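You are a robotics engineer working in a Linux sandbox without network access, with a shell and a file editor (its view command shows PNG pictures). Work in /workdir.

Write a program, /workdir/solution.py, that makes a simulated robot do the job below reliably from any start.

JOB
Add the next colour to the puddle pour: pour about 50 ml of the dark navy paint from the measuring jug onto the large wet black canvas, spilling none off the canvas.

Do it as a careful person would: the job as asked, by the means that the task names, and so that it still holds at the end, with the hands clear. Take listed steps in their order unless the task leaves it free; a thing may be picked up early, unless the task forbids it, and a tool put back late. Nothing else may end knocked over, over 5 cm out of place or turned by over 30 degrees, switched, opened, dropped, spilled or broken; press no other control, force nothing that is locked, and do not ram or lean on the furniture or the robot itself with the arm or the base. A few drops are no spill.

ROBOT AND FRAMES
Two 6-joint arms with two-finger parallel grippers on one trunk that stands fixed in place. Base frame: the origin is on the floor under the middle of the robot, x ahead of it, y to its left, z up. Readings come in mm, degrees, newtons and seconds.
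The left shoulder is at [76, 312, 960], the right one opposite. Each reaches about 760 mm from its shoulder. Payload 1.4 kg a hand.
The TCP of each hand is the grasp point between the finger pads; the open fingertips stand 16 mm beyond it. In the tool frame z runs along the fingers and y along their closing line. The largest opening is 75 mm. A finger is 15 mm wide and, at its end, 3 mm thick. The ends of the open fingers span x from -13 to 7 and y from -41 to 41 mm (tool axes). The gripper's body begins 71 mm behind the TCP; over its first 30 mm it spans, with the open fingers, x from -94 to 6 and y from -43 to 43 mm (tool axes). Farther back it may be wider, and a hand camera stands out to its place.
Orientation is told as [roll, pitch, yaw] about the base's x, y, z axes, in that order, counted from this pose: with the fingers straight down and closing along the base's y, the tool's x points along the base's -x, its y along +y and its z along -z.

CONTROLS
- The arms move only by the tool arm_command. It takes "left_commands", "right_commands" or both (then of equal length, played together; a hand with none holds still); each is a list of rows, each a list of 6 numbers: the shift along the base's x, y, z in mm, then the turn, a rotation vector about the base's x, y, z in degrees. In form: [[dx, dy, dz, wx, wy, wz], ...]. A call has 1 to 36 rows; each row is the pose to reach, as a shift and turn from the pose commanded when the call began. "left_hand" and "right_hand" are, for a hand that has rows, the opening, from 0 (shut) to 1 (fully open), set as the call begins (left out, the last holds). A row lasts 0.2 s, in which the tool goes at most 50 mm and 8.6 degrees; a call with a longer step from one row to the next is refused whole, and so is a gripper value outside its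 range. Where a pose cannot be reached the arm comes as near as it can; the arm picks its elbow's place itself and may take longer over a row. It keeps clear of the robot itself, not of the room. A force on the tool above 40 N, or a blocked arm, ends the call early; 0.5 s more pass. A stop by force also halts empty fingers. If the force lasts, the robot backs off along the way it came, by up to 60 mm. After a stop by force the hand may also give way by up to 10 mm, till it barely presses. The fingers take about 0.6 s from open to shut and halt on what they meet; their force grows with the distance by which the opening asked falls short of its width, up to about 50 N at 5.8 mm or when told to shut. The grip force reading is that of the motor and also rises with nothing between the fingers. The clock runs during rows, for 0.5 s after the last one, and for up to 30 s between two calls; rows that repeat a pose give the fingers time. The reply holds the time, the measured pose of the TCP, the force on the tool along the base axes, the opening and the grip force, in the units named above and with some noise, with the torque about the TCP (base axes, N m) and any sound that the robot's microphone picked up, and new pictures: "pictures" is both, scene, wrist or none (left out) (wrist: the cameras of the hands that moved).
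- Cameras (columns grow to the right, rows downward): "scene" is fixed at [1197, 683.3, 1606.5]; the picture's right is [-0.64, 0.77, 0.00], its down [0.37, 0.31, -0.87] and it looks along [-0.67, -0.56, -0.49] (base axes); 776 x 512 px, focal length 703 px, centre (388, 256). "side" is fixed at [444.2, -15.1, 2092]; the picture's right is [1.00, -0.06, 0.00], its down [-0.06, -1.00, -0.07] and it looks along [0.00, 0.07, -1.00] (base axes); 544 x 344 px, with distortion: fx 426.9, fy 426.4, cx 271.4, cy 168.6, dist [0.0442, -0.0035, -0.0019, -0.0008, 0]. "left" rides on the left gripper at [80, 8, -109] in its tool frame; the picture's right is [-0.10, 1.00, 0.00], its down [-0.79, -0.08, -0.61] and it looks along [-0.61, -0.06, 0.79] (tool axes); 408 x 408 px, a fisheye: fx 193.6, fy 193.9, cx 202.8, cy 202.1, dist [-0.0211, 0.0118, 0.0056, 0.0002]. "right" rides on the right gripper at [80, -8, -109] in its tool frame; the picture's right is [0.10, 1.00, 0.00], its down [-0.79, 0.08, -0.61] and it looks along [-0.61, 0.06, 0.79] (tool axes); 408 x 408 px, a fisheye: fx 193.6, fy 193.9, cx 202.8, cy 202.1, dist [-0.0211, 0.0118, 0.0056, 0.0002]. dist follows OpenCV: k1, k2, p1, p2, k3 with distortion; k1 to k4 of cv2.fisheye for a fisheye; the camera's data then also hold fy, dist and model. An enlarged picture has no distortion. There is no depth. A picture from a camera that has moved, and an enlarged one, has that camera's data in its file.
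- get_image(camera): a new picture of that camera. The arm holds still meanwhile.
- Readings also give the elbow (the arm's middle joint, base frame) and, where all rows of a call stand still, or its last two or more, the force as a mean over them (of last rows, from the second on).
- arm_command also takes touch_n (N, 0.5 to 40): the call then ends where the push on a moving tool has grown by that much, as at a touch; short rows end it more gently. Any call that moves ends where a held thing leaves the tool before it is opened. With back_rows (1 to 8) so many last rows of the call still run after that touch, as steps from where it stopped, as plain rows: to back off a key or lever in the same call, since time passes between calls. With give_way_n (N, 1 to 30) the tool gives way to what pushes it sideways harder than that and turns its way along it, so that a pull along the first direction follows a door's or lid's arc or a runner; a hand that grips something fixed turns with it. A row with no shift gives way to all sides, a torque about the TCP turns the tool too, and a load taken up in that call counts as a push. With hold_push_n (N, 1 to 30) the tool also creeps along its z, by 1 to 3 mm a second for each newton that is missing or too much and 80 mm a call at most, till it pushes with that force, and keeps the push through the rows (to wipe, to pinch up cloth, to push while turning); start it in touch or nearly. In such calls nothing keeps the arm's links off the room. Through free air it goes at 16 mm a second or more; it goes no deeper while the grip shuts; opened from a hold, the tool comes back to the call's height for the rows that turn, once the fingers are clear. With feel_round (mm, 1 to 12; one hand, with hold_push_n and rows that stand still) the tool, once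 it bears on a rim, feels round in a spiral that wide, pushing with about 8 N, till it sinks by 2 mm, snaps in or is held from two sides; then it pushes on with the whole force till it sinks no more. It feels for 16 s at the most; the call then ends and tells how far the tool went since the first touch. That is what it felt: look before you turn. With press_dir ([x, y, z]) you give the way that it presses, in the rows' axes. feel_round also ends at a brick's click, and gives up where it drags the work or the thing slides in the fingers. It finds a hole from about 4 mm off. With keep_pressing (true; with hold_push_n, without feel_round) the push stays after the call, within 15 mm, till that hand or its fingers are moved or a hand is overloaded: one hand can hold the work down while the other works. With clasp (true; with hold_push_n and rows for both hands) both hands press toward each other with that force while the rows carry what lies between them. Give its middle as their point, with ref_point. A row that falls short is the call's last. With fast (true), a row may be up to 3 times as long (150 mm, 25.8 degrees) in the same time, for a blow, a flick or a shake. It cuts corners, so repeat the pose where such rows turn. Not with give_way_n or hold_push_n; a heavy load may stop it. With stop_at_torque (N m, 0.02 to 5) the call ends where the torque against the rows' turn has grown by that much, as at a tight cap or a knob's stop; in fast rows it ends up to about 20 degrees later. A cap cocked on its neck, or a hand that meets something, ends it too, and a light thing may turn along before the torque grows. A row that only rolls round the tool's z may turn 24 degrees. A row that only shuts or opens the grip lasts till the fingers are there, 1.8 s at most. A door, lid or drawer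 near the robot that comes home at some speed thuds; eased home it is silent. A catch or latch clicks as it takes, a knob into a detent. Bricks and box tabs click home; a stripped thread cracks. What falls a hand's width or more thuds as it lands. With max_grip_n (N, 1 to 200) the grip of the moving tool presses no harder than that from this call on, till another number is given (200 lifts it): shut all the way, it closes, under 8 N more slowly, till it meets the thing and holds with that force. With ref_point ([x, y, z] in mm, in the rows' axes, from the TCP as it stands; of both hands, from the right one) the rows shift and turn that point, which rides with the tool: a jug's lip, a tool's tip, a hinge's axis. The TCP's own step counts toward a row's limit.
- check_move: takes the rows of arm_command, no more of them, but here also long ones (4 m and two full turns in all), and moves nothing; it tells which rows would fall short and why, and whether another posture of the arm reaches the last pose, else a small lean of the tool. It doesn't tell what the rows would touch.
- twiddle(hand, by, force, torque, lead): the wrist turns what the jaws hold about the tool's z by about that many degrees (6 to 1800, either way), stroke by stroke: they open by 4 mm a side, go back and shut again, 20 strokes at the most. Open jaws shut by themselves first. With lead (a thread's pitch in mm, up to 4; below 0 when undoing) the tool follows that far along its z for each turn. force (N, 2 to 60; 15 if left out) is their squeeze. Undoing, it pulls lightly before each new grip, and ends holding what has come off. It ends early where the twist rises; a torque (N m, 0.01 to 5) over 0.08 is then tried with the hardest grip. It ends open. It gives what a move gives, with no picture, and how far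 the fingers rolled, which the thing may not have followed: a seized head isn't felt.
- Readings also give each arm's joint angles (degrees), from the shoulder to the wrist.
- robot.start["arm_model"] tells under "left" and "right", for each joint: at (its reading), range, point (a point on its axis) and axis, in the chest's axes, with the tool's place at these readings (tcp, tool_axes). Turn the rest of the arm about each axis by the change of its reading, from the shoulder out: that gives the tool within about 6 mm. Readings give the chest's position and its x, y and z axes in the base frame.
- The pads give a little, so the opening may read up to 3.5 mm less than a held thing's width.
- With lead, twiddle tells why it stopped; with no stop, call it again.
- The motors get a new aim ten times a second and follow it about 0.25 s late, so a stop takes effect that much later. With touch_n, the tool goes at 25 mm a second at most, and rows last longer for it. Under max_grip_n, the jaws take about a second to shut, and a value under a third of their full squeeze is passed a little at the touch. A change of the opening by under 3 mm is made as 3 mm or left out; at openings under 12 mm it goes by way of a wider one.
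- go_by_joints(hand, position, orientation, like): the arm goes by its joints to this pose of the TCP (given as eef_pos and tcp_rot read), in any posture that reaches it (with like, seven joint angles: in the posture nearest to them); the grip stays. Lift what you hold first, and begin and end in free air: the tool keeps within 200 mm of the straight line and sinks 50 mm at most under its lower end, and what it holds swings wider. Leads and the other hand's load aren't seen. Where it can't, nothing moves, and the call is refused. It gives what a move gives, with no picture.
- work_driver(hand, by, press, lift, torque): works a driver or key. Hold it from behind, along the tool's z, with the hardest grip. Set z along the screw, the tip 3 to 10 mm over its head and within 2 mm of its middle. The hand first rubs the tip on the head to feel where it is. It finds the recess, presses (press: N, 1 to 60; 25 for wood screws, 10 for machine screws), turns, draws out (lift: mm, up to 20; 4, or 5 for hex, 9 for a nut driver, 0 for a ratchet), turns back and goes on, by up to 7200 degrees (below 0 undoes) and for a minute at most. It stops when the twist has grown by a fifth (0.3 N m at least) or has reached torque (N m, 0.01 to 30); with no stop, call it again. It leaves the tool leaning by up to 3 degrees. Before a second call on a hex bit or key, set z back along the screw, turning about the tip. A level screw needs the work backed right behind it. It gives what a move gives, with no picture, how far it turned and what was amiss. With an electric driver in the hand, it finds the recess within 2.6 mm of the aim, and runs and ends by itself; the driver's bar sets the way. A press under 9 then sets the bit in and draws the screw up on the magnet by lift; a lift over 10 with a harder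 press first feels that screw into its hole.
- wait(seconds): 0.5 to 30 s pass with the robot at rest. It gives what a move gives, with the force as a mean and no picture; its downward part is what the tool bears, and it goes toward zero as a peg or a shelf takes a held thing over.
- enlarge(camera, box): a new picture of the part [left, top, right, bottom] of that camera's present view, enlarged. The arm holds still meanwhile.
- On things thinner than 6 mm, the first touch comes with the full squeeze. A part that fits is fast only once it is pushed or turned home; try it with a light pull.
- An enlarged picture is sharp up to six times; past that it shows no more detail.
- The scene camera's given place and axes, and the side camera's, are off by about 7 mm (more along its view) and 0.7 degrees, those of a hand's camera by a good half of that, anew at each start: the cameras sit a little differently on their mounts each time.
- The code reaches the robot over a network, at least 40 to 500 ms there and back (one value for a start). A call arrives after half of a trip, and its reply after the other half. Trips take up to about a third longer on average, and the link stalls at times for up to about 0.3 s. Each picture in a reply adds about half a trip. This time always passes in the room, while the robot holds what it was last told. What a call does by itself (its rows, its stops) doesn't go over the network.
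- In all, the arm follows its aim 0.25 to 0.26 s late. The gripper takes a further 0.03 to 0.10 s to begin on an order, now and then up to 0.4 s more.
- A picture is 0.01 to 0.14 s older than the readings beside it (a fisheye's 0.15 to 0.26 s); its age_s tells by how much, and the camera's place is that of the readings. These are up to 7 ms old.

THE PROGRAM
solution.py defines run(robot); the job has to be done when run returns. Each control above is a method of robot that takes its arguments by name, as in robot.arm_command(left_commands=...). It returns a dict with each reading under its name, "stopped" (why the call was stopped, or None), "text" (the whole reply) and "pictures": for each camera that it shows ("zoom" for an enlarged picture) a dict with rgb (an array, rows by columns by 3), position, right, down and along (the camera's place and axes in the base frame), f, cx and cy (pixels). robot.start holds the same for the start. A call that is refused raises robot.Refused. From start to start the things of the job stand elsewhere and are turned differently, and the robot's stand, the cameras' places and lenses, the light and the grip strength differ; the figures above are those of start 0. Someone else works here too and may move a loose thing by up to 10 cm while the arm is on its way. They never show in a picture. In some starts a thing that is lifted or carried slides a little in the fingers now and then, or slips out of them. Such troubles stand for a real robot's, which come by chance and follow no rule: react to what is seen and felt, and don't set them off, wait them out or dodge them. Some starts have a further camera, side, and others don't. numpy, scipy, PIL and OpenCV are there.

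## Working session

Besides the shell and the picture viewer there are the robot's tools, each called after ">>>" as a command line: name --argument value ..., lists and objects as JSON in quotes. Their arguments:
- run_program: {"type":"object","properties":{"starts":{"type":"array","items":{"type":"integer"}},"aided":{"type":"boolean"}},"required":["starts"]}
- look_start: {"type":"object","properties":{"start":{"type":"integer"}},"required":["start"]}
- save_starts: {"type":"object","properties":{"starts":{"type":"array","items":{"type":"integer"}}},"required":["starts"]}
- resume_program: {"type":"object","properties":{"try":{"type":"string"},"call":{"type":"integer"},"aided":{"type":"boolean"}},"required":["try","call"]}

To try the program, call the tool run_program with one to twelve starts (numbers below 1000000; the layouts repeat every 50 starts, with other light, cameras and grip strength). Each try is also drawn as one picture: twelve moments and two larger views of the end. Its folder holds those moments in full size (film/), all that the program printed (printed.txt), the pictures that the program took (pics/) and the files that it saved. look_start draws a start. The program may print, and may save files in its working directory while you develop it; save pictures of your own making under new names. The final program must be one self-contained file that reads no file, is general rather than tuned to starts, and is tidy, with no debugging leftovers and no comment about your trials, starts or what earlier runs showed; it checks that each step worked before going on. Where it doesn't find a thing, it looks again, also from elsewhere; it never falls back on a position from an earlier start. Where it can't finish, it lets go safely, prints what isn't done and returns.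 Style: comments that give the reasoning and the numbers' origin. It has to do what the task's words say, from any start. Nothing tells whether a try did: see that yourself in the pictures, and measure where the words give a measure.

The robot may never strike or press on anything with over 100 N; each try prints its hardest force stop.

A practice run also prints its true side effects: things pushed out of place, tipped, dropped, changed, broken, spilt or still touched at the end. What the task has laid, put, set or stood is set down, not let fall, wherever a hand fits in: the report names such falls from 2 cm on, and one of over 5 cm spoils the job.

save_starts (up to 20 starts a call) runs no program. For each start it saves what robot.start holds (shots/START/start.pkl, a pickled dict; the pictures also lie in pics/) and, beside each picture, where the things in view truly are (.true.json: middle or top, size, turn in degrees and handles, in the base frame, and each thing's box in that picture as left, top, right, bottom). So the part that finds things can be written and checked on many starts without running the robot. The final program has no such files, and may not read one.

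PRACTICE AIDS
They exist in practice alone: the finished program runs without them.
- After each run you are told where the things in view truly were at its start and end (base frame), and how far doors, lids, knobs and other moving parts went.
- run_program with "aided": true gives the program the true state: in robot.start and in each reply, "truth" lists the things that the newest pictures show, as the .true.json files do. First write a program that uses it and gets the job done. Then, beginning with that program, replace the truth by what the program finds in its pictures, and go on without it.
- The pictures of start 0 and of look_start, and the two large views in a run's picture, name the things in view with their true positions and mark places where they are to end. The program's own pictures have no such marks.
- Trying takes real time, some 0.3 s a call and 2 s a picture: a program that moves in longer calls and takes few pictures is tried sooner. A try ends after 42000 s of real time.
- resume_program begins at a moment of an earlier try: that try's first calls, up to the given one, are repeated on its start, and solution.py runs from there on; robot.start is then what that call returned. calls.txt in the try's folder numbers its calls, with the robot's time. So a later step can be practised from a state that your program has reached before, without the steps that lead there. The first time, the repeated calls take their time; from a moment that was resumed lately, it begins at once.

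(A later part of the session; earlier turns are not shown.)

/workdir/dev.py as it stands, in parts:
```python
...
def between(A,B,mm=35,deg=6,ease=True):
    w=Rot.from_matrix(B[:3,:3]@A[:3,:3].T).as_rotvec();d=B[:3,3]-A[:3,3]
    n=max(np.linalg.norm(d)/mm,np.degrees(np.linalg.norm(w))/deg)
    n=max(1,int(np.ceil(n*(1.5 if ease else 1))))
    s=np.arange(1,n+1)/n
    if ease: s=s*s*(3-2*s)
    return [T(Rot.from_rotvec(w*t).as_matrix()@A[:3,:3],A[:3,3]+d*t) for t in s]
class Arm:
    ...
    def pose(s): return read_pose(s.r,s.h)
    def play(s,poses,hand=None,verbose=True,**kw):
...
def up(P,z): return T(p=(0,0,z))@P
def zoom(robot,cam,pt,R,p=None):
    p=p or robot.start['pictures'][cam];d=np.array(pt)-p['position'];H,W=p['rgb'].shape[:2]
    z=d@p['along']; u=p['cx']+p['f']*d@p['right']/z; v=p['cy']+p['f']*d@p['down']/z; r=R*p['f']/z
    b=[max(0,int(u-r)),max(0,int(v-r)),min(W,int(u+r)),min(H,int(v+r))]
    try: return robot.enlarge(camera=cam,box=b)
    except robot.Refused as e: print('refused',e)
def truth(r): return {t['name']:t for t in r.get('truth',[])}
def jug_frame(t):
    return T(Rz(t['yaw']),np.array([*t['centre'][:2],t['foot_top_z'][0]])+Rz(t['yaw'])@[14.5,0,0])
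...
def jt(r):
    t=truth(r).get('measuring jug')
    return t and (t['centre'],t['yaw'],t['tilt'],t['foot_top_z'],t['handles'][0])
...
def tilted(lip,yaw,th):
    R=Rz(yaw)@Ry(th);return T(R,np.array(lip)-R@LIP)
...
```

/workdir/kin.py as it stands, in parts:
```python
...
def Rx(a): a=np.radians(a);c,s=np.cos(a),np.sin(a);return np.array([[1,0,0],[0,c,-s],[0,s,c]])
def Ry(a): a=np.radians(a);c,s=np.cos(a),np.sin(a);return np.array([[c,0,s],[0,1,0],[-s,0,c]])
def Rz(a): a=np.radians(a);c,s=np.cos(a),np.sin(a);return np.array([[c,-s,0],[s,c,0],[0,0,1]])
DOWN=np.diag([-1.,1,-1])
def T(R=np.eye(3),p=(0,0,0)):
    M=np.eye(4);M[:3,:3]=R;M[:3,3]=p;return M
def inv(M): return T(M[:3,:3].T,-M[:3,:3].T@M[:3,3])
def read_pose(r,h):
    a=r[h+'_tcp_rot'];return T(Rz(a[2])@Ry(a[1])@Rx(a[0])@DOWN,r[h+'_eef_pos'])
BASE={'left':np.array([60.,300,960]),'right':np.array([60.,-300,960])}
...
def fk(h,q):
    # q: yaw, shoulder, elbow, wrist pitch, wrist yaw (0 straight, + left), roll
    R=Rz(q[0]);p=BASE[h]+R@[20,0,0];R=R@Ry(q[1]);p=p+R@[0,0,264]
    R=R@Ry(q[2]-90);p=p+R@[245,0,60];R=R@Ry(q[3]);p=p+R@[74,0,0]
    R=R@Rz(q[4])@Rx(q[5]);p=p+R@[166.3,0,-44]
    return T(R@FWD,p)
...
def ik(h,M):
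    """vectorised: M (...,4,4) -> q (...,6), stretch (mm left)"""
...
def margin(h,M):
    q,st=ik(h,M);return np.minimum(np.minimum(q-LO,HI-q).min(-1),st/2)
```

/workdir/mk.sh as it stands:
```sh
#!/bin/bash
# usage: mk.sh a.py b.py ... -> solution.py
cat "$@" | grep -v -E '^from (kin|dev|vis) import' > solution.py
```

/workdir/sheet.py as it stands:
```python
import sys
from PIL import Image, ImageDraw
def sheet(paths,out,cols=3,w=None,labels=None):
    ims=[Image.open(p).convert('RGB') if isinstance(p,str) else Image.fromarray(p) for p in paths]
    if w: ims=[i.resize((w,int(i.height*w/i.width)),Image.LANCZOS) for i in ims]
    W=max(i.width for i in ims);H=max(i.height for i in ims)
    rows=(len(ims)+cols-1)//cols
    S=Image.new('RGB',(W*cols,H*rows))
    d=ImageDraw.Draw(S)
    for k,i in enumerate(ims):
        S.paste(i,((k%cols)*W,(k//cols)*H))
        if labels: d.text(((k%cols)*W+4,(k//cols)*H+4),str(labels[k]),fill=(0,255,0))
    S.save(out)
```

```bash
cd /workdir
cat > dev2.py <<'E'
from dev import *
import pickle
KP=np.array([80,80,80,40,10,10.])
def jac(h,q,pt):
    P=fk(h,q);p0=P[:3,:3]@pt+P[:3,3];out=[]
    for i in range(6):
        d=np.zeros(6);d[i]=.01;P=fk(h,q+d);out.append((P[:3,:3]@pt+P[:3,3]-p0)/np.radians(.01)/1000)
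    return np.array(out).T
LOG=[]
class Arm2(Arm):
    load=0;com=np.zeros(3)
    def __init__(s,robot,h):
        Arm.__init__(s,robot,h);s.aim=s.cmd;s.trim=np.zeros(6)
    def ff(s,q): return np.degrees(jac(s.h,q,s.com)[2]*s.load/KP)
    def path(s,poses,**kw):
        m=margin(s.h,poses)
        if m.min()<0: raise RuntimeError('reach %s'%m)
        qs=ik(s.h,poses)[0];s.aim=poses[-1]
        qc=[np.clip(q+s.ff(q)+s.trim,[-140,-87,17,-87,-87,-117],HI-1) for q in qs]
        r=s.play([fk(s.h,q) for q in qc],verbose=False,**kw)
        if r['stopped'] or 'out of reach' in r['text']: print('RESET',r['text'][-300:]);s.cmd=s.pose
        s.err=ik(s.h,s.pose)[0]-qs[-1]
        print('t',r['clock'],'p',s.pose[:3,3],'e',s.pose[:3,3]-s.aim[:3,3],'qe',s.err,'w',r[s.h+'_gripper_width'],jt(r))
        LOG.append(dict(h=s.h,qc=qc[-1],aim=s.aim,r={k:v for k,v in r.items() if k!='pictures'}))
        return r
    def line(s,P,mm=35,deg=6,**kw): return s.path(between(s.aim,P,mm,deg),**kw)
    def joint(s,P,step=2.5,**kw):
        a=ik(s.h,s.aim)[0];b=ik(s.h,P)[0];n=int(max(2,np.abs(b-a).max()/step))
        return s.path([fk(s.h,a+(b-a)*t) for t in np.arange(1,n+1)/n],**kw)
    def hold(s,n=3,**kw): return s.path([s.aim]*n,**kw)
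def savelog(): pickle.dump(LOG,open('log.pkl','wb'))
def rim_grasp2(psi,slant,side,depth,lean=7):
    s=np.radians(slant);back=depth*np.tan(s)+7/np.cos(s);fwd=(back-16*np.sin(s))/2
    return T(Rz(psi))@T(Rz(90*side)@Rx(side*lean)@Ry(-slant)@DOWN,(62.5-.12*depth,side*fwd,124-depth))
E
cat > e4.py <<'E'
def run(robot):
    tr=truth(robot.start);J=jug_frame(tr['measuring jug']);A=Arm2(robot,'right')
    c=tr['large wet canvas'];pud=np.array([*c['centre'][:2],950])+Rz(c['yaw'])@[60,52,0]
    G=rim_grasp2(130,63,1,depth=16);P=J@G
    A.line(up(A.aim,90))
    A.joint(T(Ry(-50)@DOWN,[400,-400,1150]))
    A.joint(up(P,100),hand=0.45,pictures='wrist')
    A.line(P,mm=15,pictures='wrist')
    r=A.hold(5,hand=0,pictures='wrist')
    A.load=7.7;A.com=(inv(G)@[0,0,40,1])[:3]
    r=A.line(up(P,85),mm=15,pictures='wrist')
    def pp(yaw,th): return tilted(pud+[-10,-10,max(60,124*np.cos(np.radians(th))-26*np.sin(np.radians(th))+35)],yaw,th)@G
    yaw=max(range(-180,180,5),key=lambda y:margin('right',[pp(y,t) for t in range(0,80,10)]).min())
    print(yaw,margin('right',[pp(yaw,t) for t in range(0,80,10)]))
    A.line(pp(yaw,0),mm=20,deg=3,pictures='both')
    last=0
    for th in (20,35,40,43,46,48,50,52,54):
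        r=A.path([pp(yaw,t) for t in np.linspace(last,th,int((th-last)/1.5)+2)[1:]]);last=th
        robot.wait(seconds=1.5)
        r=A.hold(1,pictures='wrist');print(th)
        zoom(robot,'scene',pud+[0,0,50],150);zoom(robot,'side',pud+[0,0,50],150)
    r=A.path([pp(yaw,t) for t in np.linspace(last,0,20)])
    sc=np.array(tr['kitchen scale']['centre'])
    J2=T(Rz(tr['measuring jug']['yaw']-20),[sc[0]-25,sc[1],918])
    A.line(up(J@G,85),mm=20,deg=3,pictures='wrist')
    A.line(up(J2@G,42),mm=20,deg=3,pictures='wrist')
    A.line(up(J2@G,0),mm=8)
    for l in (5,2.5,0): A.load=l;A.hold(1)
    r=A.hold(5,hand=.45)
    A.line(up(A.aim,100))
    zoom(robot,'side',sc,150)
    zoom(robot,'scene',pud,150);zoom(robot,'side',pud,150)
    savelog()
E
./mk.sh kin.py dev.py dev2.py e4.py; python3 - <<'E'
from dev2 import *
pud=np.array([656,116,950])+Rz(173)@[60,52,0]
G=rim_grasp2(130,63,1,depth=16)
def pp(yaw,th): return tilted(pud+[-10,-10,max(60,124*np.cos(np.radians(th))-26*np.sin(np.radians(th))+35)],yaw,th)@G
yaw=max(range(-180,180,5),key=lambda y:margin('right',[pp(y,t) for t in range(0,80,10)]).min())
print(yaw,margin('right',[pp(yaw,t) for t in range(0,80,10)]));print(ik('right',[pp(yaw,t) for t in range(0,80,10)]))
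E
```

```text
125 [ 1.4   6.28 13.5  22.22 30.5  33.28 23.02  9.58]
(array([[ 30.44,  50.  ,  25.7 ,  48.44, -36.59,  29.85],
       [ 32.43,  43.94,  39.1 ,  34.1 , -43.4 ,  19.96],
       [ 34.49,  39.65,  51.  ,  17.36, -49.17,   7.74],
       [ 36.57,  37.24,  61.67,  -2.49, -53.34,  -7.2 ],
       [ 38.58,  37.39,  70.05, -24.57, -55.3 , -24.39],
       [ 40.48,  40.25,  75.16, -46.3 , -54.72, -42.1 ],
       [ 42.19,  45.09,  77.14, -64.98, -51.73, -58.23],
       [ 43.66,  50.21,  76.6 , -78.42, -46.89, -71.72]]), array([ 2.8 , 12.56, 27.01, 44.43, 61.01, 72.3 , 76.94, 75.66]))
```

>>> run_program --starts '[2]' --aided true

```text
start 2: the program ran to its end; ended at 91 s after 64 calls; force stops 0; side effects: none; picture: runs/009_start2/film.png
truly, at the start (base frame, mm): measuring jug middle [513.0, -289.0, 962.0], turned 115.0 degrees; large wet canvas middle [656.0, 116.0, 925.0], turned 173.0 degrees; kitchen scale middle [525.0, -500.0, 909.0], turned 92.0 degrees; pouring medium jug middle [485.0, -725.0, 1007.0], turned 90.0 degrees; kitchen scale tare button middle [609.0, -442.0, 919.0], slid to -0.0 (shut 0.0, open 2.0); white paint cup middle [542.0, 546.0, 948.0], turned 90.0 degrees; pouring medium pump middle [508.0, -725.0, 1145.0], slid to -0.0 (shut 0.0, open 22.0); water spray bottle middle [700.0, -435.0, 1012.0], turned 165.0 degrees; magenta paint cup middle [659.0, 566.0, 947.0], turned 90.0 degrees
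truly, at the end (base frame, mm): measuring jug middle [513.0, -516.0, 980.0], turned 76.0 degrees; large wet canvas middle [656.0, 116.0, 925.0], turned 173.0 degrees; pouring medium pump middle [508.0, -725.0, 1145.0], slid to -0.0 (shut 0.0, open 22.0); pouring medium jug middle [485.0, -725.0, 1007.0], turned 90.0 degrees; kitchen scale middle [525.0, -500.0, 909.0], turned 92.0 degrees; water spray bottle trigger middle [730.0, -443.0, 1080.0], turned to -0.0 degrees (shut 0.0, open 20.0); water spray bottle middle [700.0, -435.0, 1012.0], turned 165.0 degrees; white paint cup middle [542.0, 546.0, 948.0], turned 90.0 degrees; small wet canvas middle [805.0, -625.0, 979.0], turned 98.0 degrees; spinner plate middle [805.0, -625.0, 964.0], turned to -0.0 degrees (shut 0.0, open 360.0); paint spinner middle [805.0, -625.0, 925.0], turned 90.0 degrees; magenta paint cup middle [659.0, 566.0, 947.0], turned 90.0 degrees
truly, parts that move: kitchen scale tare button slides from 0 (shut) to 2 (open) mm: -0 at the start, -0 to -0 on the way, -0 at the end; pouring medium pump slides from 0 (shut) to 22 (open) mm: -0 at the start, -0 to -0 on the way, -0 at the end; water spray bottle trigger turns from 0 (shut) to 20 (open) degrees: -0 at the start, -0 to -0 on the way, -0 at the end; spinner plate turns from 0 (shut) to 360 (open) degrees: -0 at the start, -0 to -0 on the way, -0 at the end
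53.0])
t 57.4 p [ 603.5  -38.  1150.3] e [-1.17 -1.96 18.19] qe [-0.22 -2.07 -1.19  4.47  1.18 -0.08] w 6.5 ([654.0, -23.0, 1090.0], 106.0, 51, [975.0, 1204.0], [663.0, -67.0, 1151.0])
50
t 59.0 p [ 602.1  -34.5 1149.6] e [-0.79 -1.   18.19] qe [-0.16 -2.   -1.31  4.58  1.15 -0.25] w 6.5 ([654.0, -21.0, 1090.0], 105.0, 53, [975.0, 1204.0], [662.0, -63.0, 1153.0])
t 62.0 p [ 602.1  -34.3 1149.4] e [-0.79 -0.8  17.99] qe [-0.14 -1.95 -1.33  4.55  1.14 -0.26] w 6.5 ([654.0, -21.0, 1089.0], 105.0, 53, [974.0, 1204.0], [662.0, -62.0, 1152.0])
52
t 63.5 p [ 601.   -31.8 1149. ] e [-0.05 -0.93 18.47] qe [-0.22 -2.01 -1.23  4.41  1.28 -0.21] w 6.5 ([654.0, -19.0, 1089.0], 104.0, 55, [974.0, 1205.0], [661.0, -59.0, 1154.0])
t 66.6 p [ 601.   -31.7 1148.9] e [-0.05 -0.83 18.37] qe [-0.21 -1.98 -1.24  4.4   1.28 -0.22] w 6.5 ([654.0, -19.0, 1089.0], 104.0, 55, [974.0, 1204.0], [661.0, -59.0, 1154.0])
54
t 72.0 p [ 613.7  -66.7 1106.2] e [-10.05  -3.41  13.2 ] qe [ 0.24 -2.06  0.34  2.03 -0.26  0.54] w 6.5 ([637.0, -18.0, 1055.0], 109.0, 6, [984.0, 1125.0], [661.0, -90.0, 1062.0])
t 77.2 p [ 489.4 -335.8 1092.5] e [-6.63  1.84 -0.5 ] qe [ 0.21 -0.21 -1.18  3.47 -0.16  1.21] w 6.5 ([520.0, -290.0, 1043.0], 98.0, 5, [971.0, 1114.0], [530.0, -366.0, 1048.0])
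t 81.4 p [ 460.8 -546.5 1071.5] e [-7.88  7.85  3.5 ] qe [ 0.24 -1.46 -0.52  3.67  0.06  1.1 ] w 6.5 ([507.0, -511.0, 1022.0], 78.0, 6, [948.0, 1095.0], [491.0, -586.0, 1025.0])
t 83.7 p [ 463.9 -549.1 1037.3] e [-4.78  5.25 11.3 ] qe [ 0.14 -1.44 -1.9   4.44  0.08  1.09] w 6.5 ([511.0, -514.0, 987.0], 78.0, 7, [914.0, 1061.0], [494.0, -588.0, 992.0])
t 84.6 p [ 463.8 -549.4 1033.7] e [-4.88  4.95  7.7 ] qe [ 0.19 -1.21 -1.44  3.92 -0.05  0.68] w 6.5 ([510.0, -514.0, 984.0], 78.0, 6, [911.0, 1057.0], [494.0, -589.0, 989.0])
t 85.4 p [ 464.8 -551.  1033.2] e [-3.88  3.35  7.2 ] qe [ 0.08 -1.06 -1.1   2.89  0.13  0.  ] w 6.5 ([512.0, -516.0, 984.0], 79.0, 6, [911.0, 1057.0], [496.0, -590.0, 989.0])
t 86.3 p [ 466.3 -552.5 1032.9] e [-2.38  1.85  6.9 ] qe [ 0.09 -0.96 -0.46  1.29  0.01 -0.43] w 6.5 ([514.0, -517.0, 985.0], 79.0, 7, [912.0, 1057.0], [499.0, -592.0, 991.0])
t 88.1 p [ 468.  -553.1 1033.2] e [-0.68  1.25  7.2 ] qe [ 0.05 -0.78 -0.42  0.68  0.11  0.01] w 33.6 ([513.0, -516.0, 980.0], 76.0, 0, [918.0, 1042.0], [494.0, -590.0, 990.0])
t 89.8 p [ 467.6 -552.9 1127.2] e [-1.08  1.45  1.2 ] qe [ 0.09 -0.59  0.66 -0.45 -0.01  0.04] w 33.6 ([513.0, -516.0, 980.0], 76.0, 0, [918.0, 1042.0], [494.0, -590.0, 990.0])
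```

```bash
cd /workdir && head -24 runs/009_start2/printed.txt | grep '^t' | cut -c1-170;  python3 -c "
from sheet import *
import glob
f=sorted(glob.glob('runs/009_*/pics/*zoom*.png'))
f=f[5:18:2]+f[14:17:2]+f[18:]
sheet(f,'v/a.png',4,480,[x[-12:] for x in f])
f=sorted(glob.glob('runs/009_*/pics/*right*.png'))
f=[f[i] for i in (3,4,8,10,11,12,13,14)]
sheet(f,'v/b.png',4,408,[x[-13:] for x in f])
"
```

```text
t 1.4 p [ 293.9 -559.   968.1] e [-0.2  0.6 -7.6] qe [ 0.    0.71  0.82 -0.61  0.1   0.  ] w 75.0 ([513.0, -289.0, 962.0], 115.0, 0, [900.0, 1024.0], [545.0, -358.0, 972.
t 4.5 p [ 400.1 -402.7 1147.7] e [ 0.1 -2.7 -2.3] qe [-0.08  0.58 -0.42  0.52 -0.63 -0.25] w 75.0 ([513.0, -289.0, 962.0], 115.0, 0, [900.0, 1024.0], [545.0, -358.0, 972.
t 8.0 p [ 494.5 -338.7 1113.5] e [-1.53 -1.06  5.5 ] qe [-0.28 -0.48 -0.5   0.49  0.46 -0.31] w 34.0 ([513.0, -289.0, 962.0], 115.0, 0, [900.0, 1024.0], [545.0, -358.0, 9
t 10.7 p [ 495.8 -338.1 1012.8] e [-0.23 -0.46  4.8 ] qe [-0.16 -0.57 -0.18  0.16  0.33 -0.27] w 34.0 ([513.0, -289.0, 962.0], 115.0, 0, [900.0, 1024.0], [545.0, -358.0, 
t 12.6 p [ 496.1 -337.8 1013.4] e [ 0.07 -0.16  5.4 ] qe [-0.25 -0.62 -0.21  0.1   0.81 -0.74] w 8.0 ([524.0, -292.0, 965.0], 103.0, 4, [896.0, 1034.0], [540.0, -366.0, 9
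t 15.2 p [ 488.7 -337.3 1086. ] e [-7.33  0.34 -7.  ] qe [-0.01 -0.18 -0.04  2.73 -0.03  0.93] w 6.7 ([518.0, -293.0, 1035.0], 98.0, 4, [965.0, 1105.0], [529.0, -368.0, 1
t 20.7 p [ 614.3  -71.1 1106.8] e [-9.45 -7.81 13.8 ] qe [-0.27 -1.77 -0.68  3.06  0.19  0.64] w 6.7 ([638.0, -26.0, 1055.0], 109.0, 5, [986.0, 1124.0], [662.0, -98.0, 10
t 24.3 p [ 617.7  -66.1 1120.1] e [-4.78 -4.63 -1.07] qe [-0.21 -0.33 -0.99  3.9   0.37  0.58] w 6.7 ([650.0, -33.0, 1058.0], 110.0, 20, [965.0, 1152.0], [672.0, -98.0, 1
t 27.3 p [ 617.6  -66.  1119.9] e [-4.88 -4.53 -1.27] qe [-0.21 -0.44 -0.74  3.72  0.46  0.53] w 6.7 ([650.0, -33.0, 1058.0], 110.0, 20, [965.0, 1152.0], [672.0, -98.0, 1
t 30.7 p [ 614.6  -54.1 1133.2] e [-1.2  -2.17  1.56] qe [-0.22 -0.47 -1.14  4.01  0.79  0.22] w 6.5 ([656.0, -30.0, 1069.0], 110.0, 35, [962.0, 1177.0], [673.0, -86.0, 1
t 33.8 p [ 614.6  -54.  1133. ] e [-1.2  -2.07  1.36] qe [-0.23 -0.5  -1.09  4.04  0.89  0.17] w 6.5 ([655.0, -30.0, 1069.0], 110.0, 35, [962.0, 1177.0], [673.0, -85.0, 1
t 35.7 p [ 611.7  -49.2 1139.3] e [-0.85 -1.91  6.38] qe [-0.24 -0.9  -1.53  4.93  0.93  0.49] w 6.5 ([656.0, -28.0, 1077.0], 109.0, 40, [966.0, 1187.0], [671.0, -80.0, 1
t 38.7 p [ 611.6  -49.1 1139.2] e [-0.95 -1.81  6.28] qe [-0.2  -0.82 -1.61  4.89  0.8   0.35] w 6.5 ([655.0, -28.0, 1076.0], 109.0, 40, [966.0, 1187.0], [670.0, -80.0, 1
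t 40.5 p [ 608.9  -46.7 1143.2] e [-1.48 -2.51 10.05] qe [-0.23 -1.44 -0.89  4.07  1.03 -0.12] w 6.5 ([655.0, -28.0, 1080.0], 108.0, 44, [968.0, 1193.0], [668.0, -77.0, 1
t 43.5 p [ 608.9  -46.6 1142.8] e [-1.48 -2.41  9.65] qe [-0.22 -1.42 -0.88  4.09  1.01 -0.08] w 6.5 ([655.0, -28.0, 1080.0], 108.0, 44, [968.0, 1193.0], [668.0, -77.0, 1
t 45.2 p [ 605.6  -43.9 1149.8] e [-2.44 -3.05 16.83] qe [-0.19 -1.97 -0.97  3.83  0.97 -0.47] w 6.5 ([654.0, -27.0, 1089.0], 107.0, 47, [975.0, 1203.0], [665.0, -74.0, 1
t 48.3 p [ 605.4  -43.6 1149.8] e [-2.64 -2.75 16.83] qe [-0.16 -2.03 -0.88  3.83  1.04 -0.43] w 6.5 ([654.0, -27.0, 1089.0], 107.0, 47, [975.0, 1202.0], [665.0, -74.0, 1
t 49.8 p [ 604.5  -41.2 1152. ] e [-1.89 -2.71 19.37] qe [-0.22 -2.13 -1.19  4.12  1.14 -0.21] w 6.5 ([654.0, -25.0, 1091.0], 106.0, 49, [977.0, 1206.0], [664.0, -70.0, 1
```

View /workdir/v/a.png

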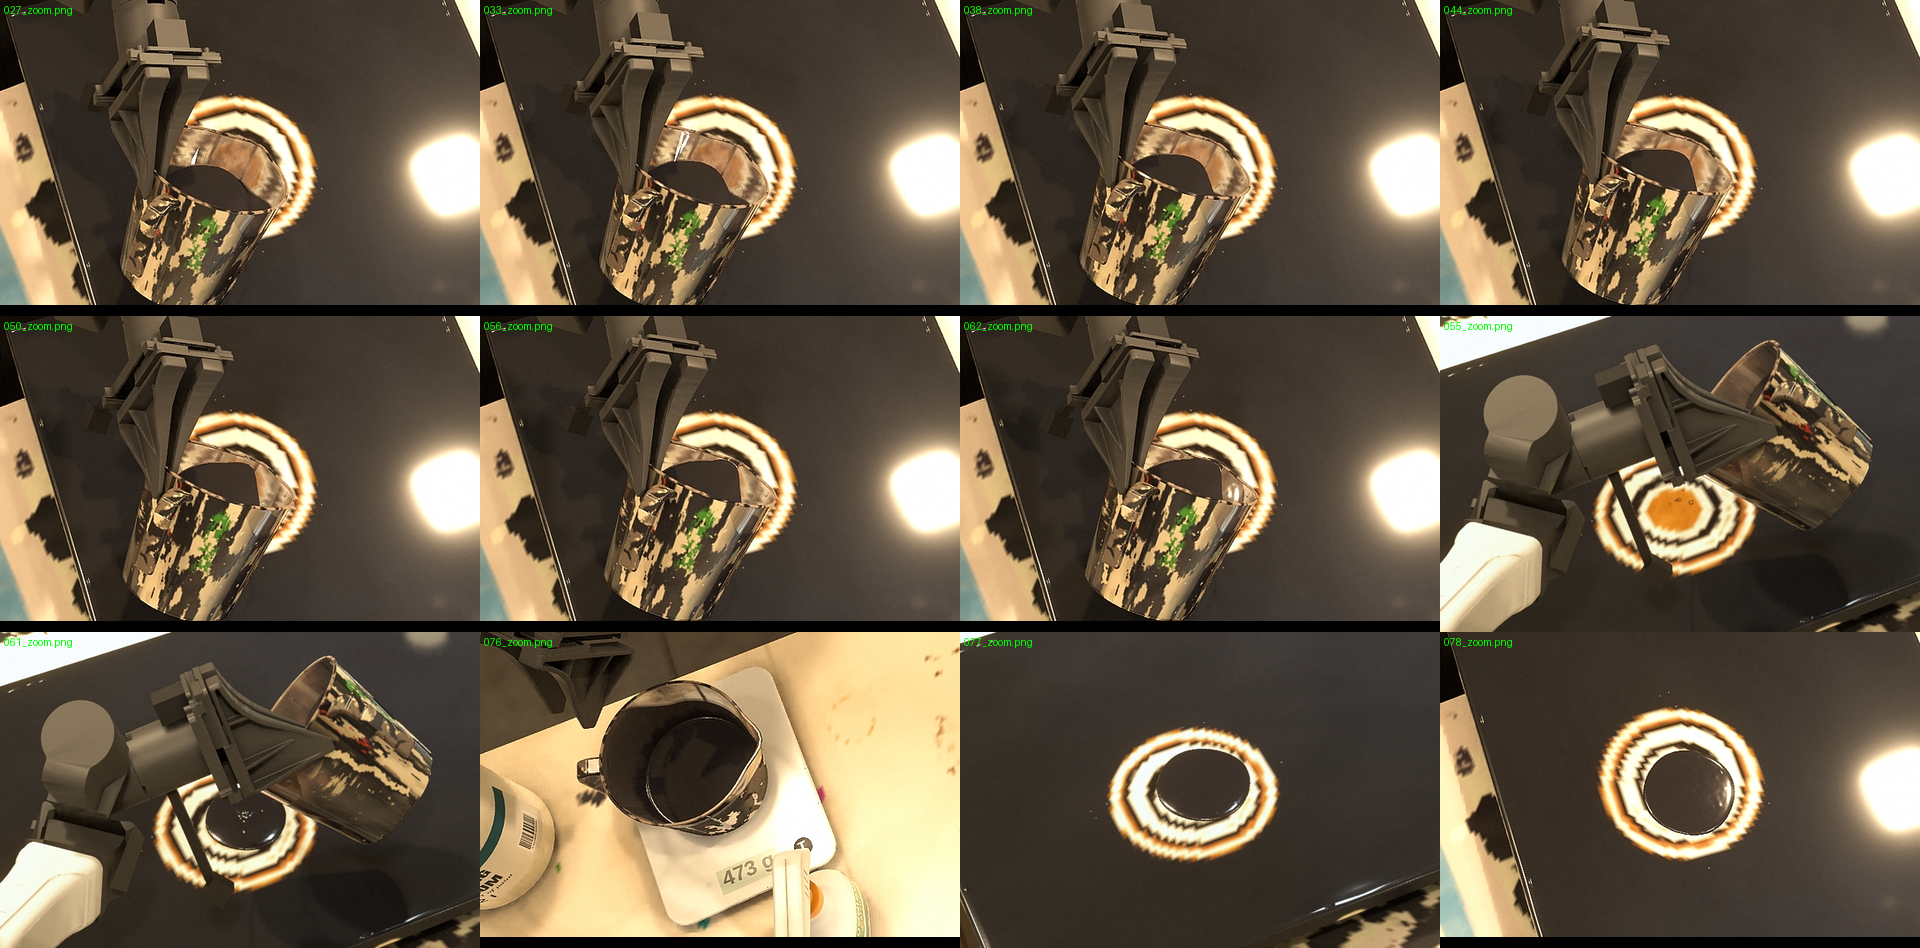

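View /workdir/v/b.png

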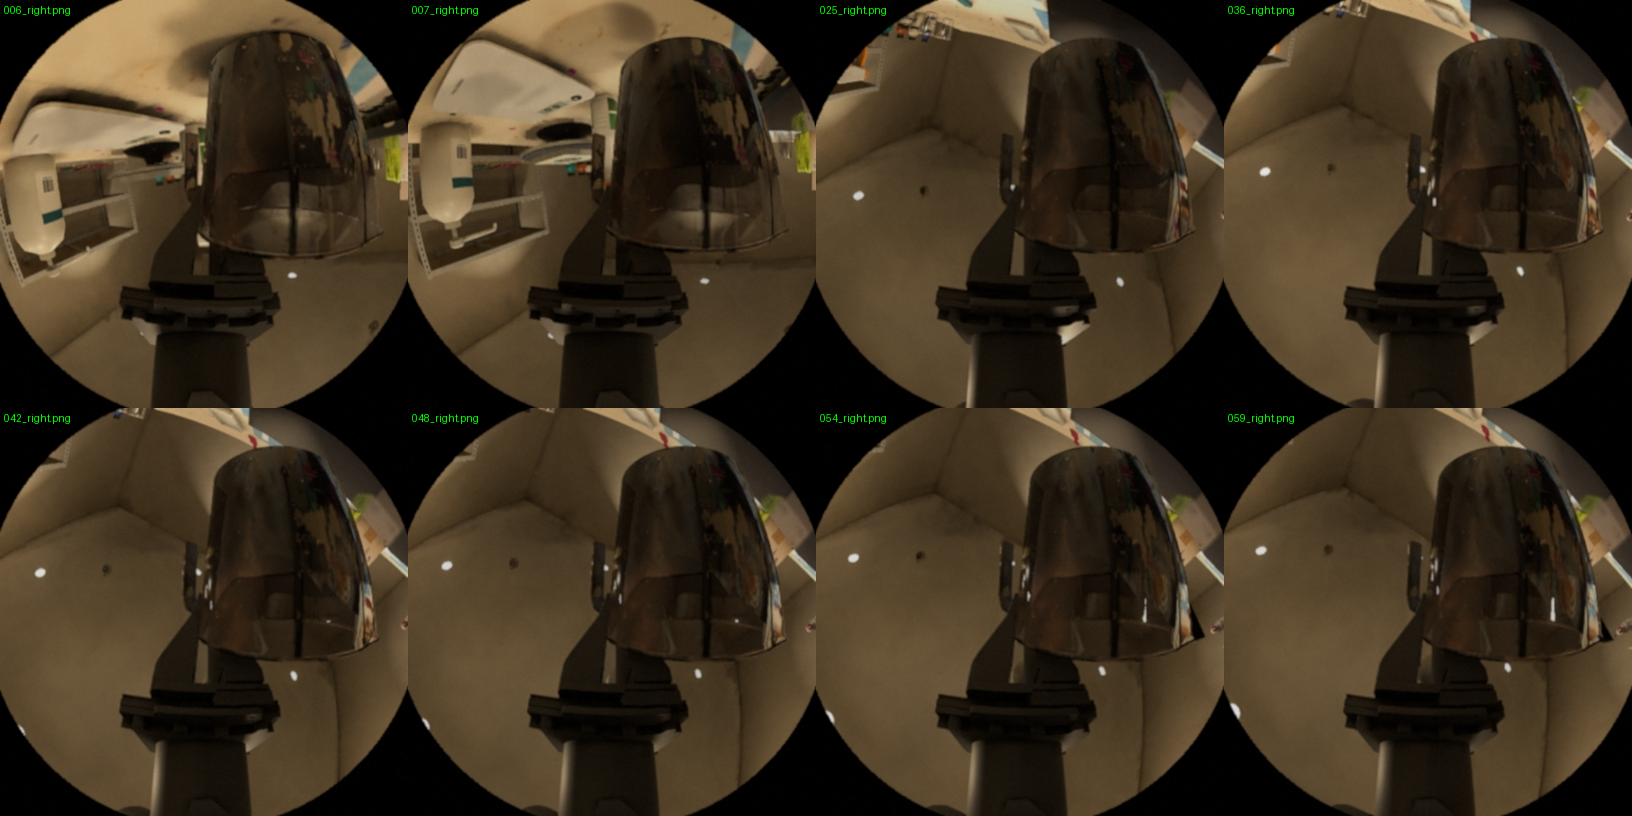

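```bash
cd /workdir
cat > sag.py <<'E'
import pickle,sys
from dev2 import *
L=[]
for f in sys.argv[1:]: L+=pickle.load(open(f,'rb'))
X=[];Y=[]
for e in L:
    t=truth(e['r']).get('measuring jug');h=e['h']
    if not t or t['foot_top_z'][0]<935: continue
    P=read_pose(e['r'],h);q=ik(h,P)[0]
    c=(inv(P)@[*t['centre'],1])[:3]
    X.append(jac(h,q,c)[2]);Y.append(e['qc']-q)
X=np.array(X);Y=np.array(Y)
for i in range(6):
    k=(X[:,i]@Y[:,i])/(X[:,i]@X[:,i]+1e-9);print(i,'deg/m',k,'kp(5N)',5/np.radians(k+1e-9),'res',np.std(Y[:,i]-k*X[:,i]),X[:,i].min(),X[:,i].max())
E
python3 sag.py runs/009_start2/log.pkl
```

```text
0 deg/m 0.0 kp(5N) 286478897565.41156 res 0.15168526226765155 0.0 0.0
1 deg/m 3.027083255940339 kp(5N) 94.63859208648711 res 0.6772334911690737 -0.6201317721879669 -0.43805766978760563
2 deg/m 3.1125665888149587 kp(5N) 92.0394437512878 res 0.4531683727946456 -0.4640835357368432 -0.4205112285541958
3 deg/m 29.727382674060596 kp(5N) 9.636869168631835 res 0.6913544693994456 -0.21261666368786203 -0.19558086565517704
4 deg/m 28.65940577068351 kp(5N) 9.995981767649305 res 0.3516697190716722 -0.039309546979711125 0.07431372185921614
5 deg/m 32.1556681228114 kp(5N) 8.90912595758733 res 0.23911325983954407 0.003872220015976906 0.05604599131488251
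```

```bash
cd /workdir && sed -i 's/KP=np.array(\[80,80,80,40,10,10.\])/KP=np.array([80,80,80,10,10,10.])/; s/fwd=(back-16\*np.sin(s))\/2/fwd=0/' dev2.py && cat >> dev2.py <<'E'
def project(p,X):
    d=np.asarray(X,float)-p['position'];x,y,z=d@p['right'],d@p['down'],d@p['along']
    m=p.get('model');fy=p.get('fy',p['f'])
    if m=='fisheye':
        r=np.hypot(x,y)+1e-9;th=np.arctan2(r,z);k=p['dist'];t2=th*th
        s=th*(1+t2*(k[0]+t2*(k[1]+t2*(k[2]+t2*k[3]))))/r;x=x*s;y=y*s
    else:
        x=x/z;y=y/z
        if m=='radial':
            k1,k2,p1,p2,k3=p['dist'];r2=x*x+y*y;s=1+r2*(k1+r2*(k2+r2*k3))
            x,y=x*s+2*p1*x*y+p2*(r2+2*x*x),y*s+p1*(r2+2*y*y)+2*p2*x*y
    return np.stack([p['cx']+p['f']*x,p['cy']+fy*y],-1)
def handcam(robot,A):
    p=dict(robot.start['pictures'][A.h]);D=A.pose@inv(read_pose(robot.start,A.h))
    p['position']=D[:3,:3]@p['position']+D[:3,3]
    for k in('right','down','along'):p[k]=D[:3,:3]@p[k]
    return p
def hzoom(robot,A,pt,R):
    p=handcam(robot,A);u,v=project(p,pt);r=R/np.linalg.norm(pt-p['position'])*p['f']
    b=[max(0,int(u-r)),max(0,int(v-r)),min(408,int(u+r)),min(408,int(v+r))]
    try: return robot.enlarge(camera=A.h,box=b)
    except robot.Refused as e: print('refused',e)
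def look_pose(h,pt,dist,elev,head=None):
    if head is None: head=np.degrees(np.arctan2(*(pt-BASE[h])[1::-1]))
    R=Rz(head)@Ry(elev+10-90)@DOWN;cam=pt-dist*Rz(head)@Ry(elev)@[1,0,0]
    return T(R,cam-R@[80,0,-109])
E
cat > e5.py <<'E'
def run(robot):
    tr=truth(robot.start);J=jug_frame(tr['measuring jug']);A=Arm2(robot,'right');B=Arm2(robot,'left')
    c=tr['large wet canvas'];pud=np.array([*c['centre'][:2],950])+Rz(c['yaw'])@[60,52,0]
    G=rim_grasp2(140,63,1,depth=16,lean=4);P=J@G
    B.joint(look_pose('left',pud,330,45))
    A.line(up(A.aim,90))
    A.joint(T(Ry(-50)@DOWN,[400,-400,1150]))
    A.joint(up(P,100),hand=0.45)
    A.com=(inv(G)@[0,0,40,1])[:3]
    sc=np.array(tr['kitchen scale']['centre'])
    J2=T(Rz(tr['measuring jug']['yaw']-30),[sc[0]-25,sc[1],918])
    def pick(P):
        A.line(P,mm=15);A.hold(5,hand=0);A.load=5;A.line(up(P,50),mm=15)
    def weigh():
        A.line(up(J@G,85),mm=20,deg=3)
        A.line(up(J2@G,42),mm=20,deg=3)
        A.line(up(J2@G,0),mm=8)
        for l in (2.5,0): A.load=l;A.hold(1)
        A.hold(5,hand=.45)
        A.line(up(A.aim,50));robot.wait(seconds=1)
        zoom(robot,'side',sc,150)
    def look(pt):
        zoom(robot,'scene',pt,130);zoom(robot,'side',pt,130);hzoom(robot,B,pt,110)
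    pick(P);weigh();look(pud)
    for pt,ths in ((pud+[-10,-25,0],(48,51,52,53,54,54,54,54,54)),(pud+[-10,-25,0],(52,55,56,57,57,57,57)),(np.array([470,20,950.]),(55,58,59,60,61,61,61))):
        pick(J2@G);A.line(up(J@G,85),mm=20,deg=3)
        def pp(yaw,th): return tilted(pt+[0,0,max(60,124*np.cos(np.radians(th))-26*np.sin(np.radians(th))+35)],yaw,th)@G
        yaw=max(range(-180,180,5),key=lambda y:margin('right',[pp(y,t) for t in range(0,80,10)]).min())
        A.line(pp(yaw,0),mm=20,deg=3)
        last=0
        for th in ths:
            r=A.path([pp(yaw,t) for t in np.linspace(last,th,int((th-last)/1.5)+2)[1:]]+[pp(yaw,th)]*4);last=th
            hzoom(robot,B,pt+[0,0,30],110)
        r=A.path([pp(yaw,t) for t in np.linspace(last,0,20)])
        weigh();look(pt)
    robot.wait(seconds=30);look(pud)
    savelog()
E
./mk.sh kin.py dev.py dev2.py e5.py;python3 - <<'E'
from dev2 import *
pud=np.array([656,116,950])+Rz(173)@[60,52,0]
P=look_pose('left',pud,330,45);print(P,ik('left',P))
E
```

```text
[[  -0.75    0.4     0.53  493.4 ]
 [   0.32    0.92   -0.23  113.35]
 [  -0.57    0.     -0.82 1139.94]
 [   0.      0.      0.      1.  ]] (array([-23.3 ,  41.05,  13.76,  90.19,   0.  ,   0.  ]), np.float64(-16.85727289257659))
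```

>>> run_program --starts '[2]' --aided true

```text
start 2: the program crashed; ended at 0 s after 0 calls; force stops 0; side effects: none; picture: runs/010_start2/film.png
truly, at the start (base frame, mm): measuring jug middle [513.0, -289.0, 962.0], turned 115.0 degrees; large wet canvas middle [656.0, 116.0, 925.0], turned 173.0 degrees; kitchen scale middle [525.0, -500.0, 909.0], turned 92.0 degrees; pouring medium jug middle [485.0, -725.0, 1007.0], turned 90.0 degrees; kitchen scale tare button middle [609.0, -442.0, 919.0], slid to -0.0 (shut 0.0, open 2.0); white paint cup middle [542.0, 546.0, 948.0], turned 90.0 degrees; pouring medium pump middle [508.0, -725.0, 1145.0], slid to -0.0 (shut 0.0, open 22.0); water spray bottle middle [700.0, -435.0, 1012.0], turned 165.0 degrees; magenta paint cup middle [659.0, 566.0, 947.0], turned 90.0 degrees
truly, at the end (base frame, mm): measuring jug middle [513.0, -289.0, 962.0], turned 115.0 degrees; large wet canvas middle [656.0, 116.0, 925.0], turned 173.0 degrees; kitchen scale middle [525.0, -500.0, 909.0], turned 92.0 degrees; pouring medium jug middle [485.0, -725.0, 1007.0], turned 90.0 degrees; kitchen scale tare button middle [609.0, -442.0, 919.0], slid to -0.0 (shut 0.0, open 2.0); white paint cup middle [542.0, 546.0, 948.0], turned 90.0 degrees; pouring medium pump middle [508.0, -725.0, 1145.0], slid to -0.0 (shut 0.0, open 22.0); water spray bottle middle [700.0, -435.0, 1012.0], turned 165.0 degrees; magenta paint cup middle [659.0, 566.0, 947.0], turned 90.0 degrees
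truly, parts that move: kitchen scale tare button slides from 0 (shut) to 2 (open) mm: -0 at the start, -0 to -0 on the way, -0 at the end; pouring medium pump slides from 0 (shut) to 22 (open) mm: -0 at the start, -0 to -0 on the way, -0 at the end
Traceback (most recent call last):
  File "solution.py", line 160, in run
    B.joint(look_pose('left',pud,330,45))
    ~~~~~~~^^^^^^^^^^^^^^^^^^^^^^^^^^^^^^
  File "solution.py", line 124, in joint
    return s.path([fk(s.h,a+(b-a)*t) for t in np.arange(1,n+1)/n],**kw)
           ~~~~~~^^^^^^^^^^^^^^^^^^^^^^^^^^^^^^^^^^^^^^^^^^^^^^^^^^^^^^
  File "solution.py", line 112, in path
    if m.min()<0: raise RuntimeError('reach %s'%m)
                  ^^^^^^^^^^^^^^^^^^^^^^^^^^^^^^^^
RuntimeError: reach [-0.19 -0.26 -0.32 -0.39 -0.46 -0.53 -0.6  -0.67 -0.74 -0.81 -0.88 -0.95 -1.01 -1.08 -1.15 -1.22 -1.29 -1.36 -1.43 -1.5  -1.57 -1.64 -1.71 -1.77 -1.84 -1.91 -1.98 -2.05 -2.12 -2.19]
```

```bash
cd /workdir && sed -i "s/look_pose('left',pud,330,45)/look_pose('left',pud,400,33,-48)/" e5.py && sed -i 's/if m.min()<0: raise/if m.min()<-1: raise/' dev2.py && ./mk.sh kin.py dev.py dev2.py e5.py;python3 - <<'E'
from dev2 import *
pud=np.array([656,116,950])+Rz(173)@[60,52,0]
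P=look_pose('left',pud,400,33,-48);print(P,ik('left',P))
E
```

```text
[[  -0.46    0.74    0.49  455.49]
 [   0.51    0.67   -0.54  221.21]
 [  -0.73    0.     -0.68 1152.03]
 [   0.      0.      0.      1.  ]] (array([ -1.83,  13.23,  56.8 ,  73.36, -31.84,  35.39]), np.float64(35.970632948531374))
```

>>> run_program --starts '[2]' --aided true

```text
start 2: the program crashed; ended at 16 s after 7 calls; force stops 0; side effects: none; picture: runs/011_start2/film.png
truly, at the start (base frame, mm): measuring jug middle [513.0, -289.0, 962.0], turned 115.0 degrees; large wet canvas middle [656.0, 116.0, 925.0], turned 173.0 degrees; kitchen scale middle [525.0, -500.0, 909.0], turned 92.0 degrees; pouring medium jug middle [485.0, -725.0, 1007.0], turned 90.0 degrees; kitchen scale tare button middle [609.0, -442.0, 919.0], slid to -0.0 (shut 0.0, open 2.0); white paint cup middle [542.0, 546.0, 948.0], turned 90.0 degrees; pouring medium pump middle [508.0, -725.0, 1145.0], slid to -0.0 (shut 0.0, open 22.0); water spray bottle middle [700.0, -435.0, 1012.0], turned 165.0 degrees; magenta paint cup middle [659.0, 566.0, 947.0], turned 90.0 degrees
truly, at the end (base frame, mm): measuring jug middle [511.0, -283.0, 965.0], turned 120.0 degrees; large wet canvas middle [656.0, 116.0, 925.0], turned 173.0 degrees; kitchen scale tare button middle [609.0, -442.0, 919.0], slid to -0.0 (shut 0.0, open 2.0); kitchen scale middle [525.0, -500.0, 909.0], turned 92.0 degrees; water spray bottle middle [700.0, -435.0, 1012.0], turned 165.0 degrees; water spray bottle trigger middle [730.0, -443.0, 1080.0], turned to -0.0 degrees (shut 0.0, open 20.0); pouring medium jug middle [485.0, -725.0, 1007.0], turned 90.0 degrees; white paint cup middle [542.0, 546.0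, 948.0], turned 90.0 degrees; pouring medium pump middle [508.0, -725.0, 1145.0], slid to -0.0 (shut 0.0, open 22.0); plastic swipe spreader middle [895.0, -419.0, 905.0], turned 174.0 degrees; small wet canvas middle [805.0, -625.0, 979.0], turned 98.0 degrees; spinner plate middle [805.0, -625.0, 964.0], turned to -0.0 degrees (shut 0.0, open 360.0); paint spinner middle [805.0, -625.0, 925.0], turned 90.0 degrees
truly, parts that move: kitchen scale tare button slides from 0 (shut) to 2 (open) mm: -0 at the start, -0 to -0 on the way, -0 at the end; pouring medium pump slides from 0 (shut) to 22 (open) mm: -0 at the start, -0 to -0 on the way, -0 at the end; water spray bottle trigger turns from 0 (shut) to 20 (open) degrees: -0 at the start, -0 to -0 on the way, -0 at the end; spinner plate turns from 0 (shut) to 360 (open) degrees: -0 at the start, -0 to -0 on the way, -0 at the end
t 3.6 p [ 453.6  224.3 1152.3] e [-1.89  3.09  0.27] qe [ 0.38 -0.17 -0.06  0.58  0.1   0.17] w 75.0 ([513.0, -289.0, 962.0], 115.0, 0, [900.0, 1024.0], [545.0, -358.0, 972.0])
t 5.1 p [ 293.7 -558.2  968.8] e [-0.4  1.4 -6.9] qe [ 0.1   0.62  0.81 -0.44  0.04  0.1 ] w 75.0 ([513.0, -289.0, 962.0], 115.0, 0, [900.0, 1024.0], [545.0, -358.0, 972.0])
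t 8.1 p [ 400.2 -400.9 1147.8] e [ 0.2 -0.9 -2.2] qe [ 0.09  0.47 -0.29  0.48 -0.39 -0.26] w 75.0 ([513.0, -289.0, 962.0], 115.0, 0, [900.0, 1024.0], [545.0, -358.0, 972.0])
t 11.6 p [ 489.5 -335.2 1112.9] e [-1.69 -0.83  4.9 ] qe [-0.19 -0.47 -0.41  0.47  0.25 -0.21] w 34.0 ([513.0, -289.0, 962.0], 115.0, 0, [900.0, 1024.0], [545.0, -358.0, 972.0])
t 14.2 p [ 491.4 -334.7 1013.6] e [ 0.21 -0.33  5.6 ] qe [-0.07 -0.47 -0.51  0.48  0.12 -0.19] w 34.0 ([513.0, -289.0, 962.0], 115.0, 0, [900.0, 1024.0], [545.0, -358.0, 972.0])
t 16.1 p [ 491.6 -334.2 1013.7] e [0.41 0.17 5.7 ] qe [-0.13 -0.48 -0.5   0.42  0.48 -0.23] w 8.6 ([511.0, -283.0, 965.0], 120.0, 3, [897.0, 1032.0], [548.0, -349.0, 973.0])
Traceback (most recent call last):
  File "solution.py", line 179, in run
    pick(P);weigh();look(pud)
    ~~~~^^^
  File "solution.py", line 168, in pick
    A.line(P,mm=15);A.hold(5,hand=0);A.load=5;A.line(up(P,50),mm=15)
                                              ~~~~~~^^^^^^^^^^^^^^^^
  File "solution.py", line 121, in line
    def line(s,P,mm=35,deg=6,**kw): return s.path(between(s.aim,P,mm,deg),**kw)
                                           ~~~~~~^^^^^^^^^^^^^^^^^^^^^^^^^^^^^^
  File "solution.py", line 115, in path
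    r=s.play([fk(s.h,q) for q in qc],verbose=False,**kw)
  File "solution.py", line 64, in play
    s.r=s.robot.arm_command(**a,**k);s.cmd=part[-1]
        ~~~~~~~~~~~~~~~~~~~^^^^^^^^^
Refused: row 1 steps farther than a row can; nothing moved
```

```bash
cd /workdir && python3 - <<'E'
s=open('dev2.py').read()
s=s.replace("r=s.play([fk(s.h,q) for q in qc],verbose=False,**kw)","rows=[fk(s.h,q) for q in qc];rows=between(s.cmd,rows[0],12,2.5,False)+rows[1:]\n        r=s.play(rows,verbose=False,**kw)")
open('dev2.py','w').write(s)
E
./mk.sh kin.py dev.py dev2.py e5.py
```

```text
(no output)
```

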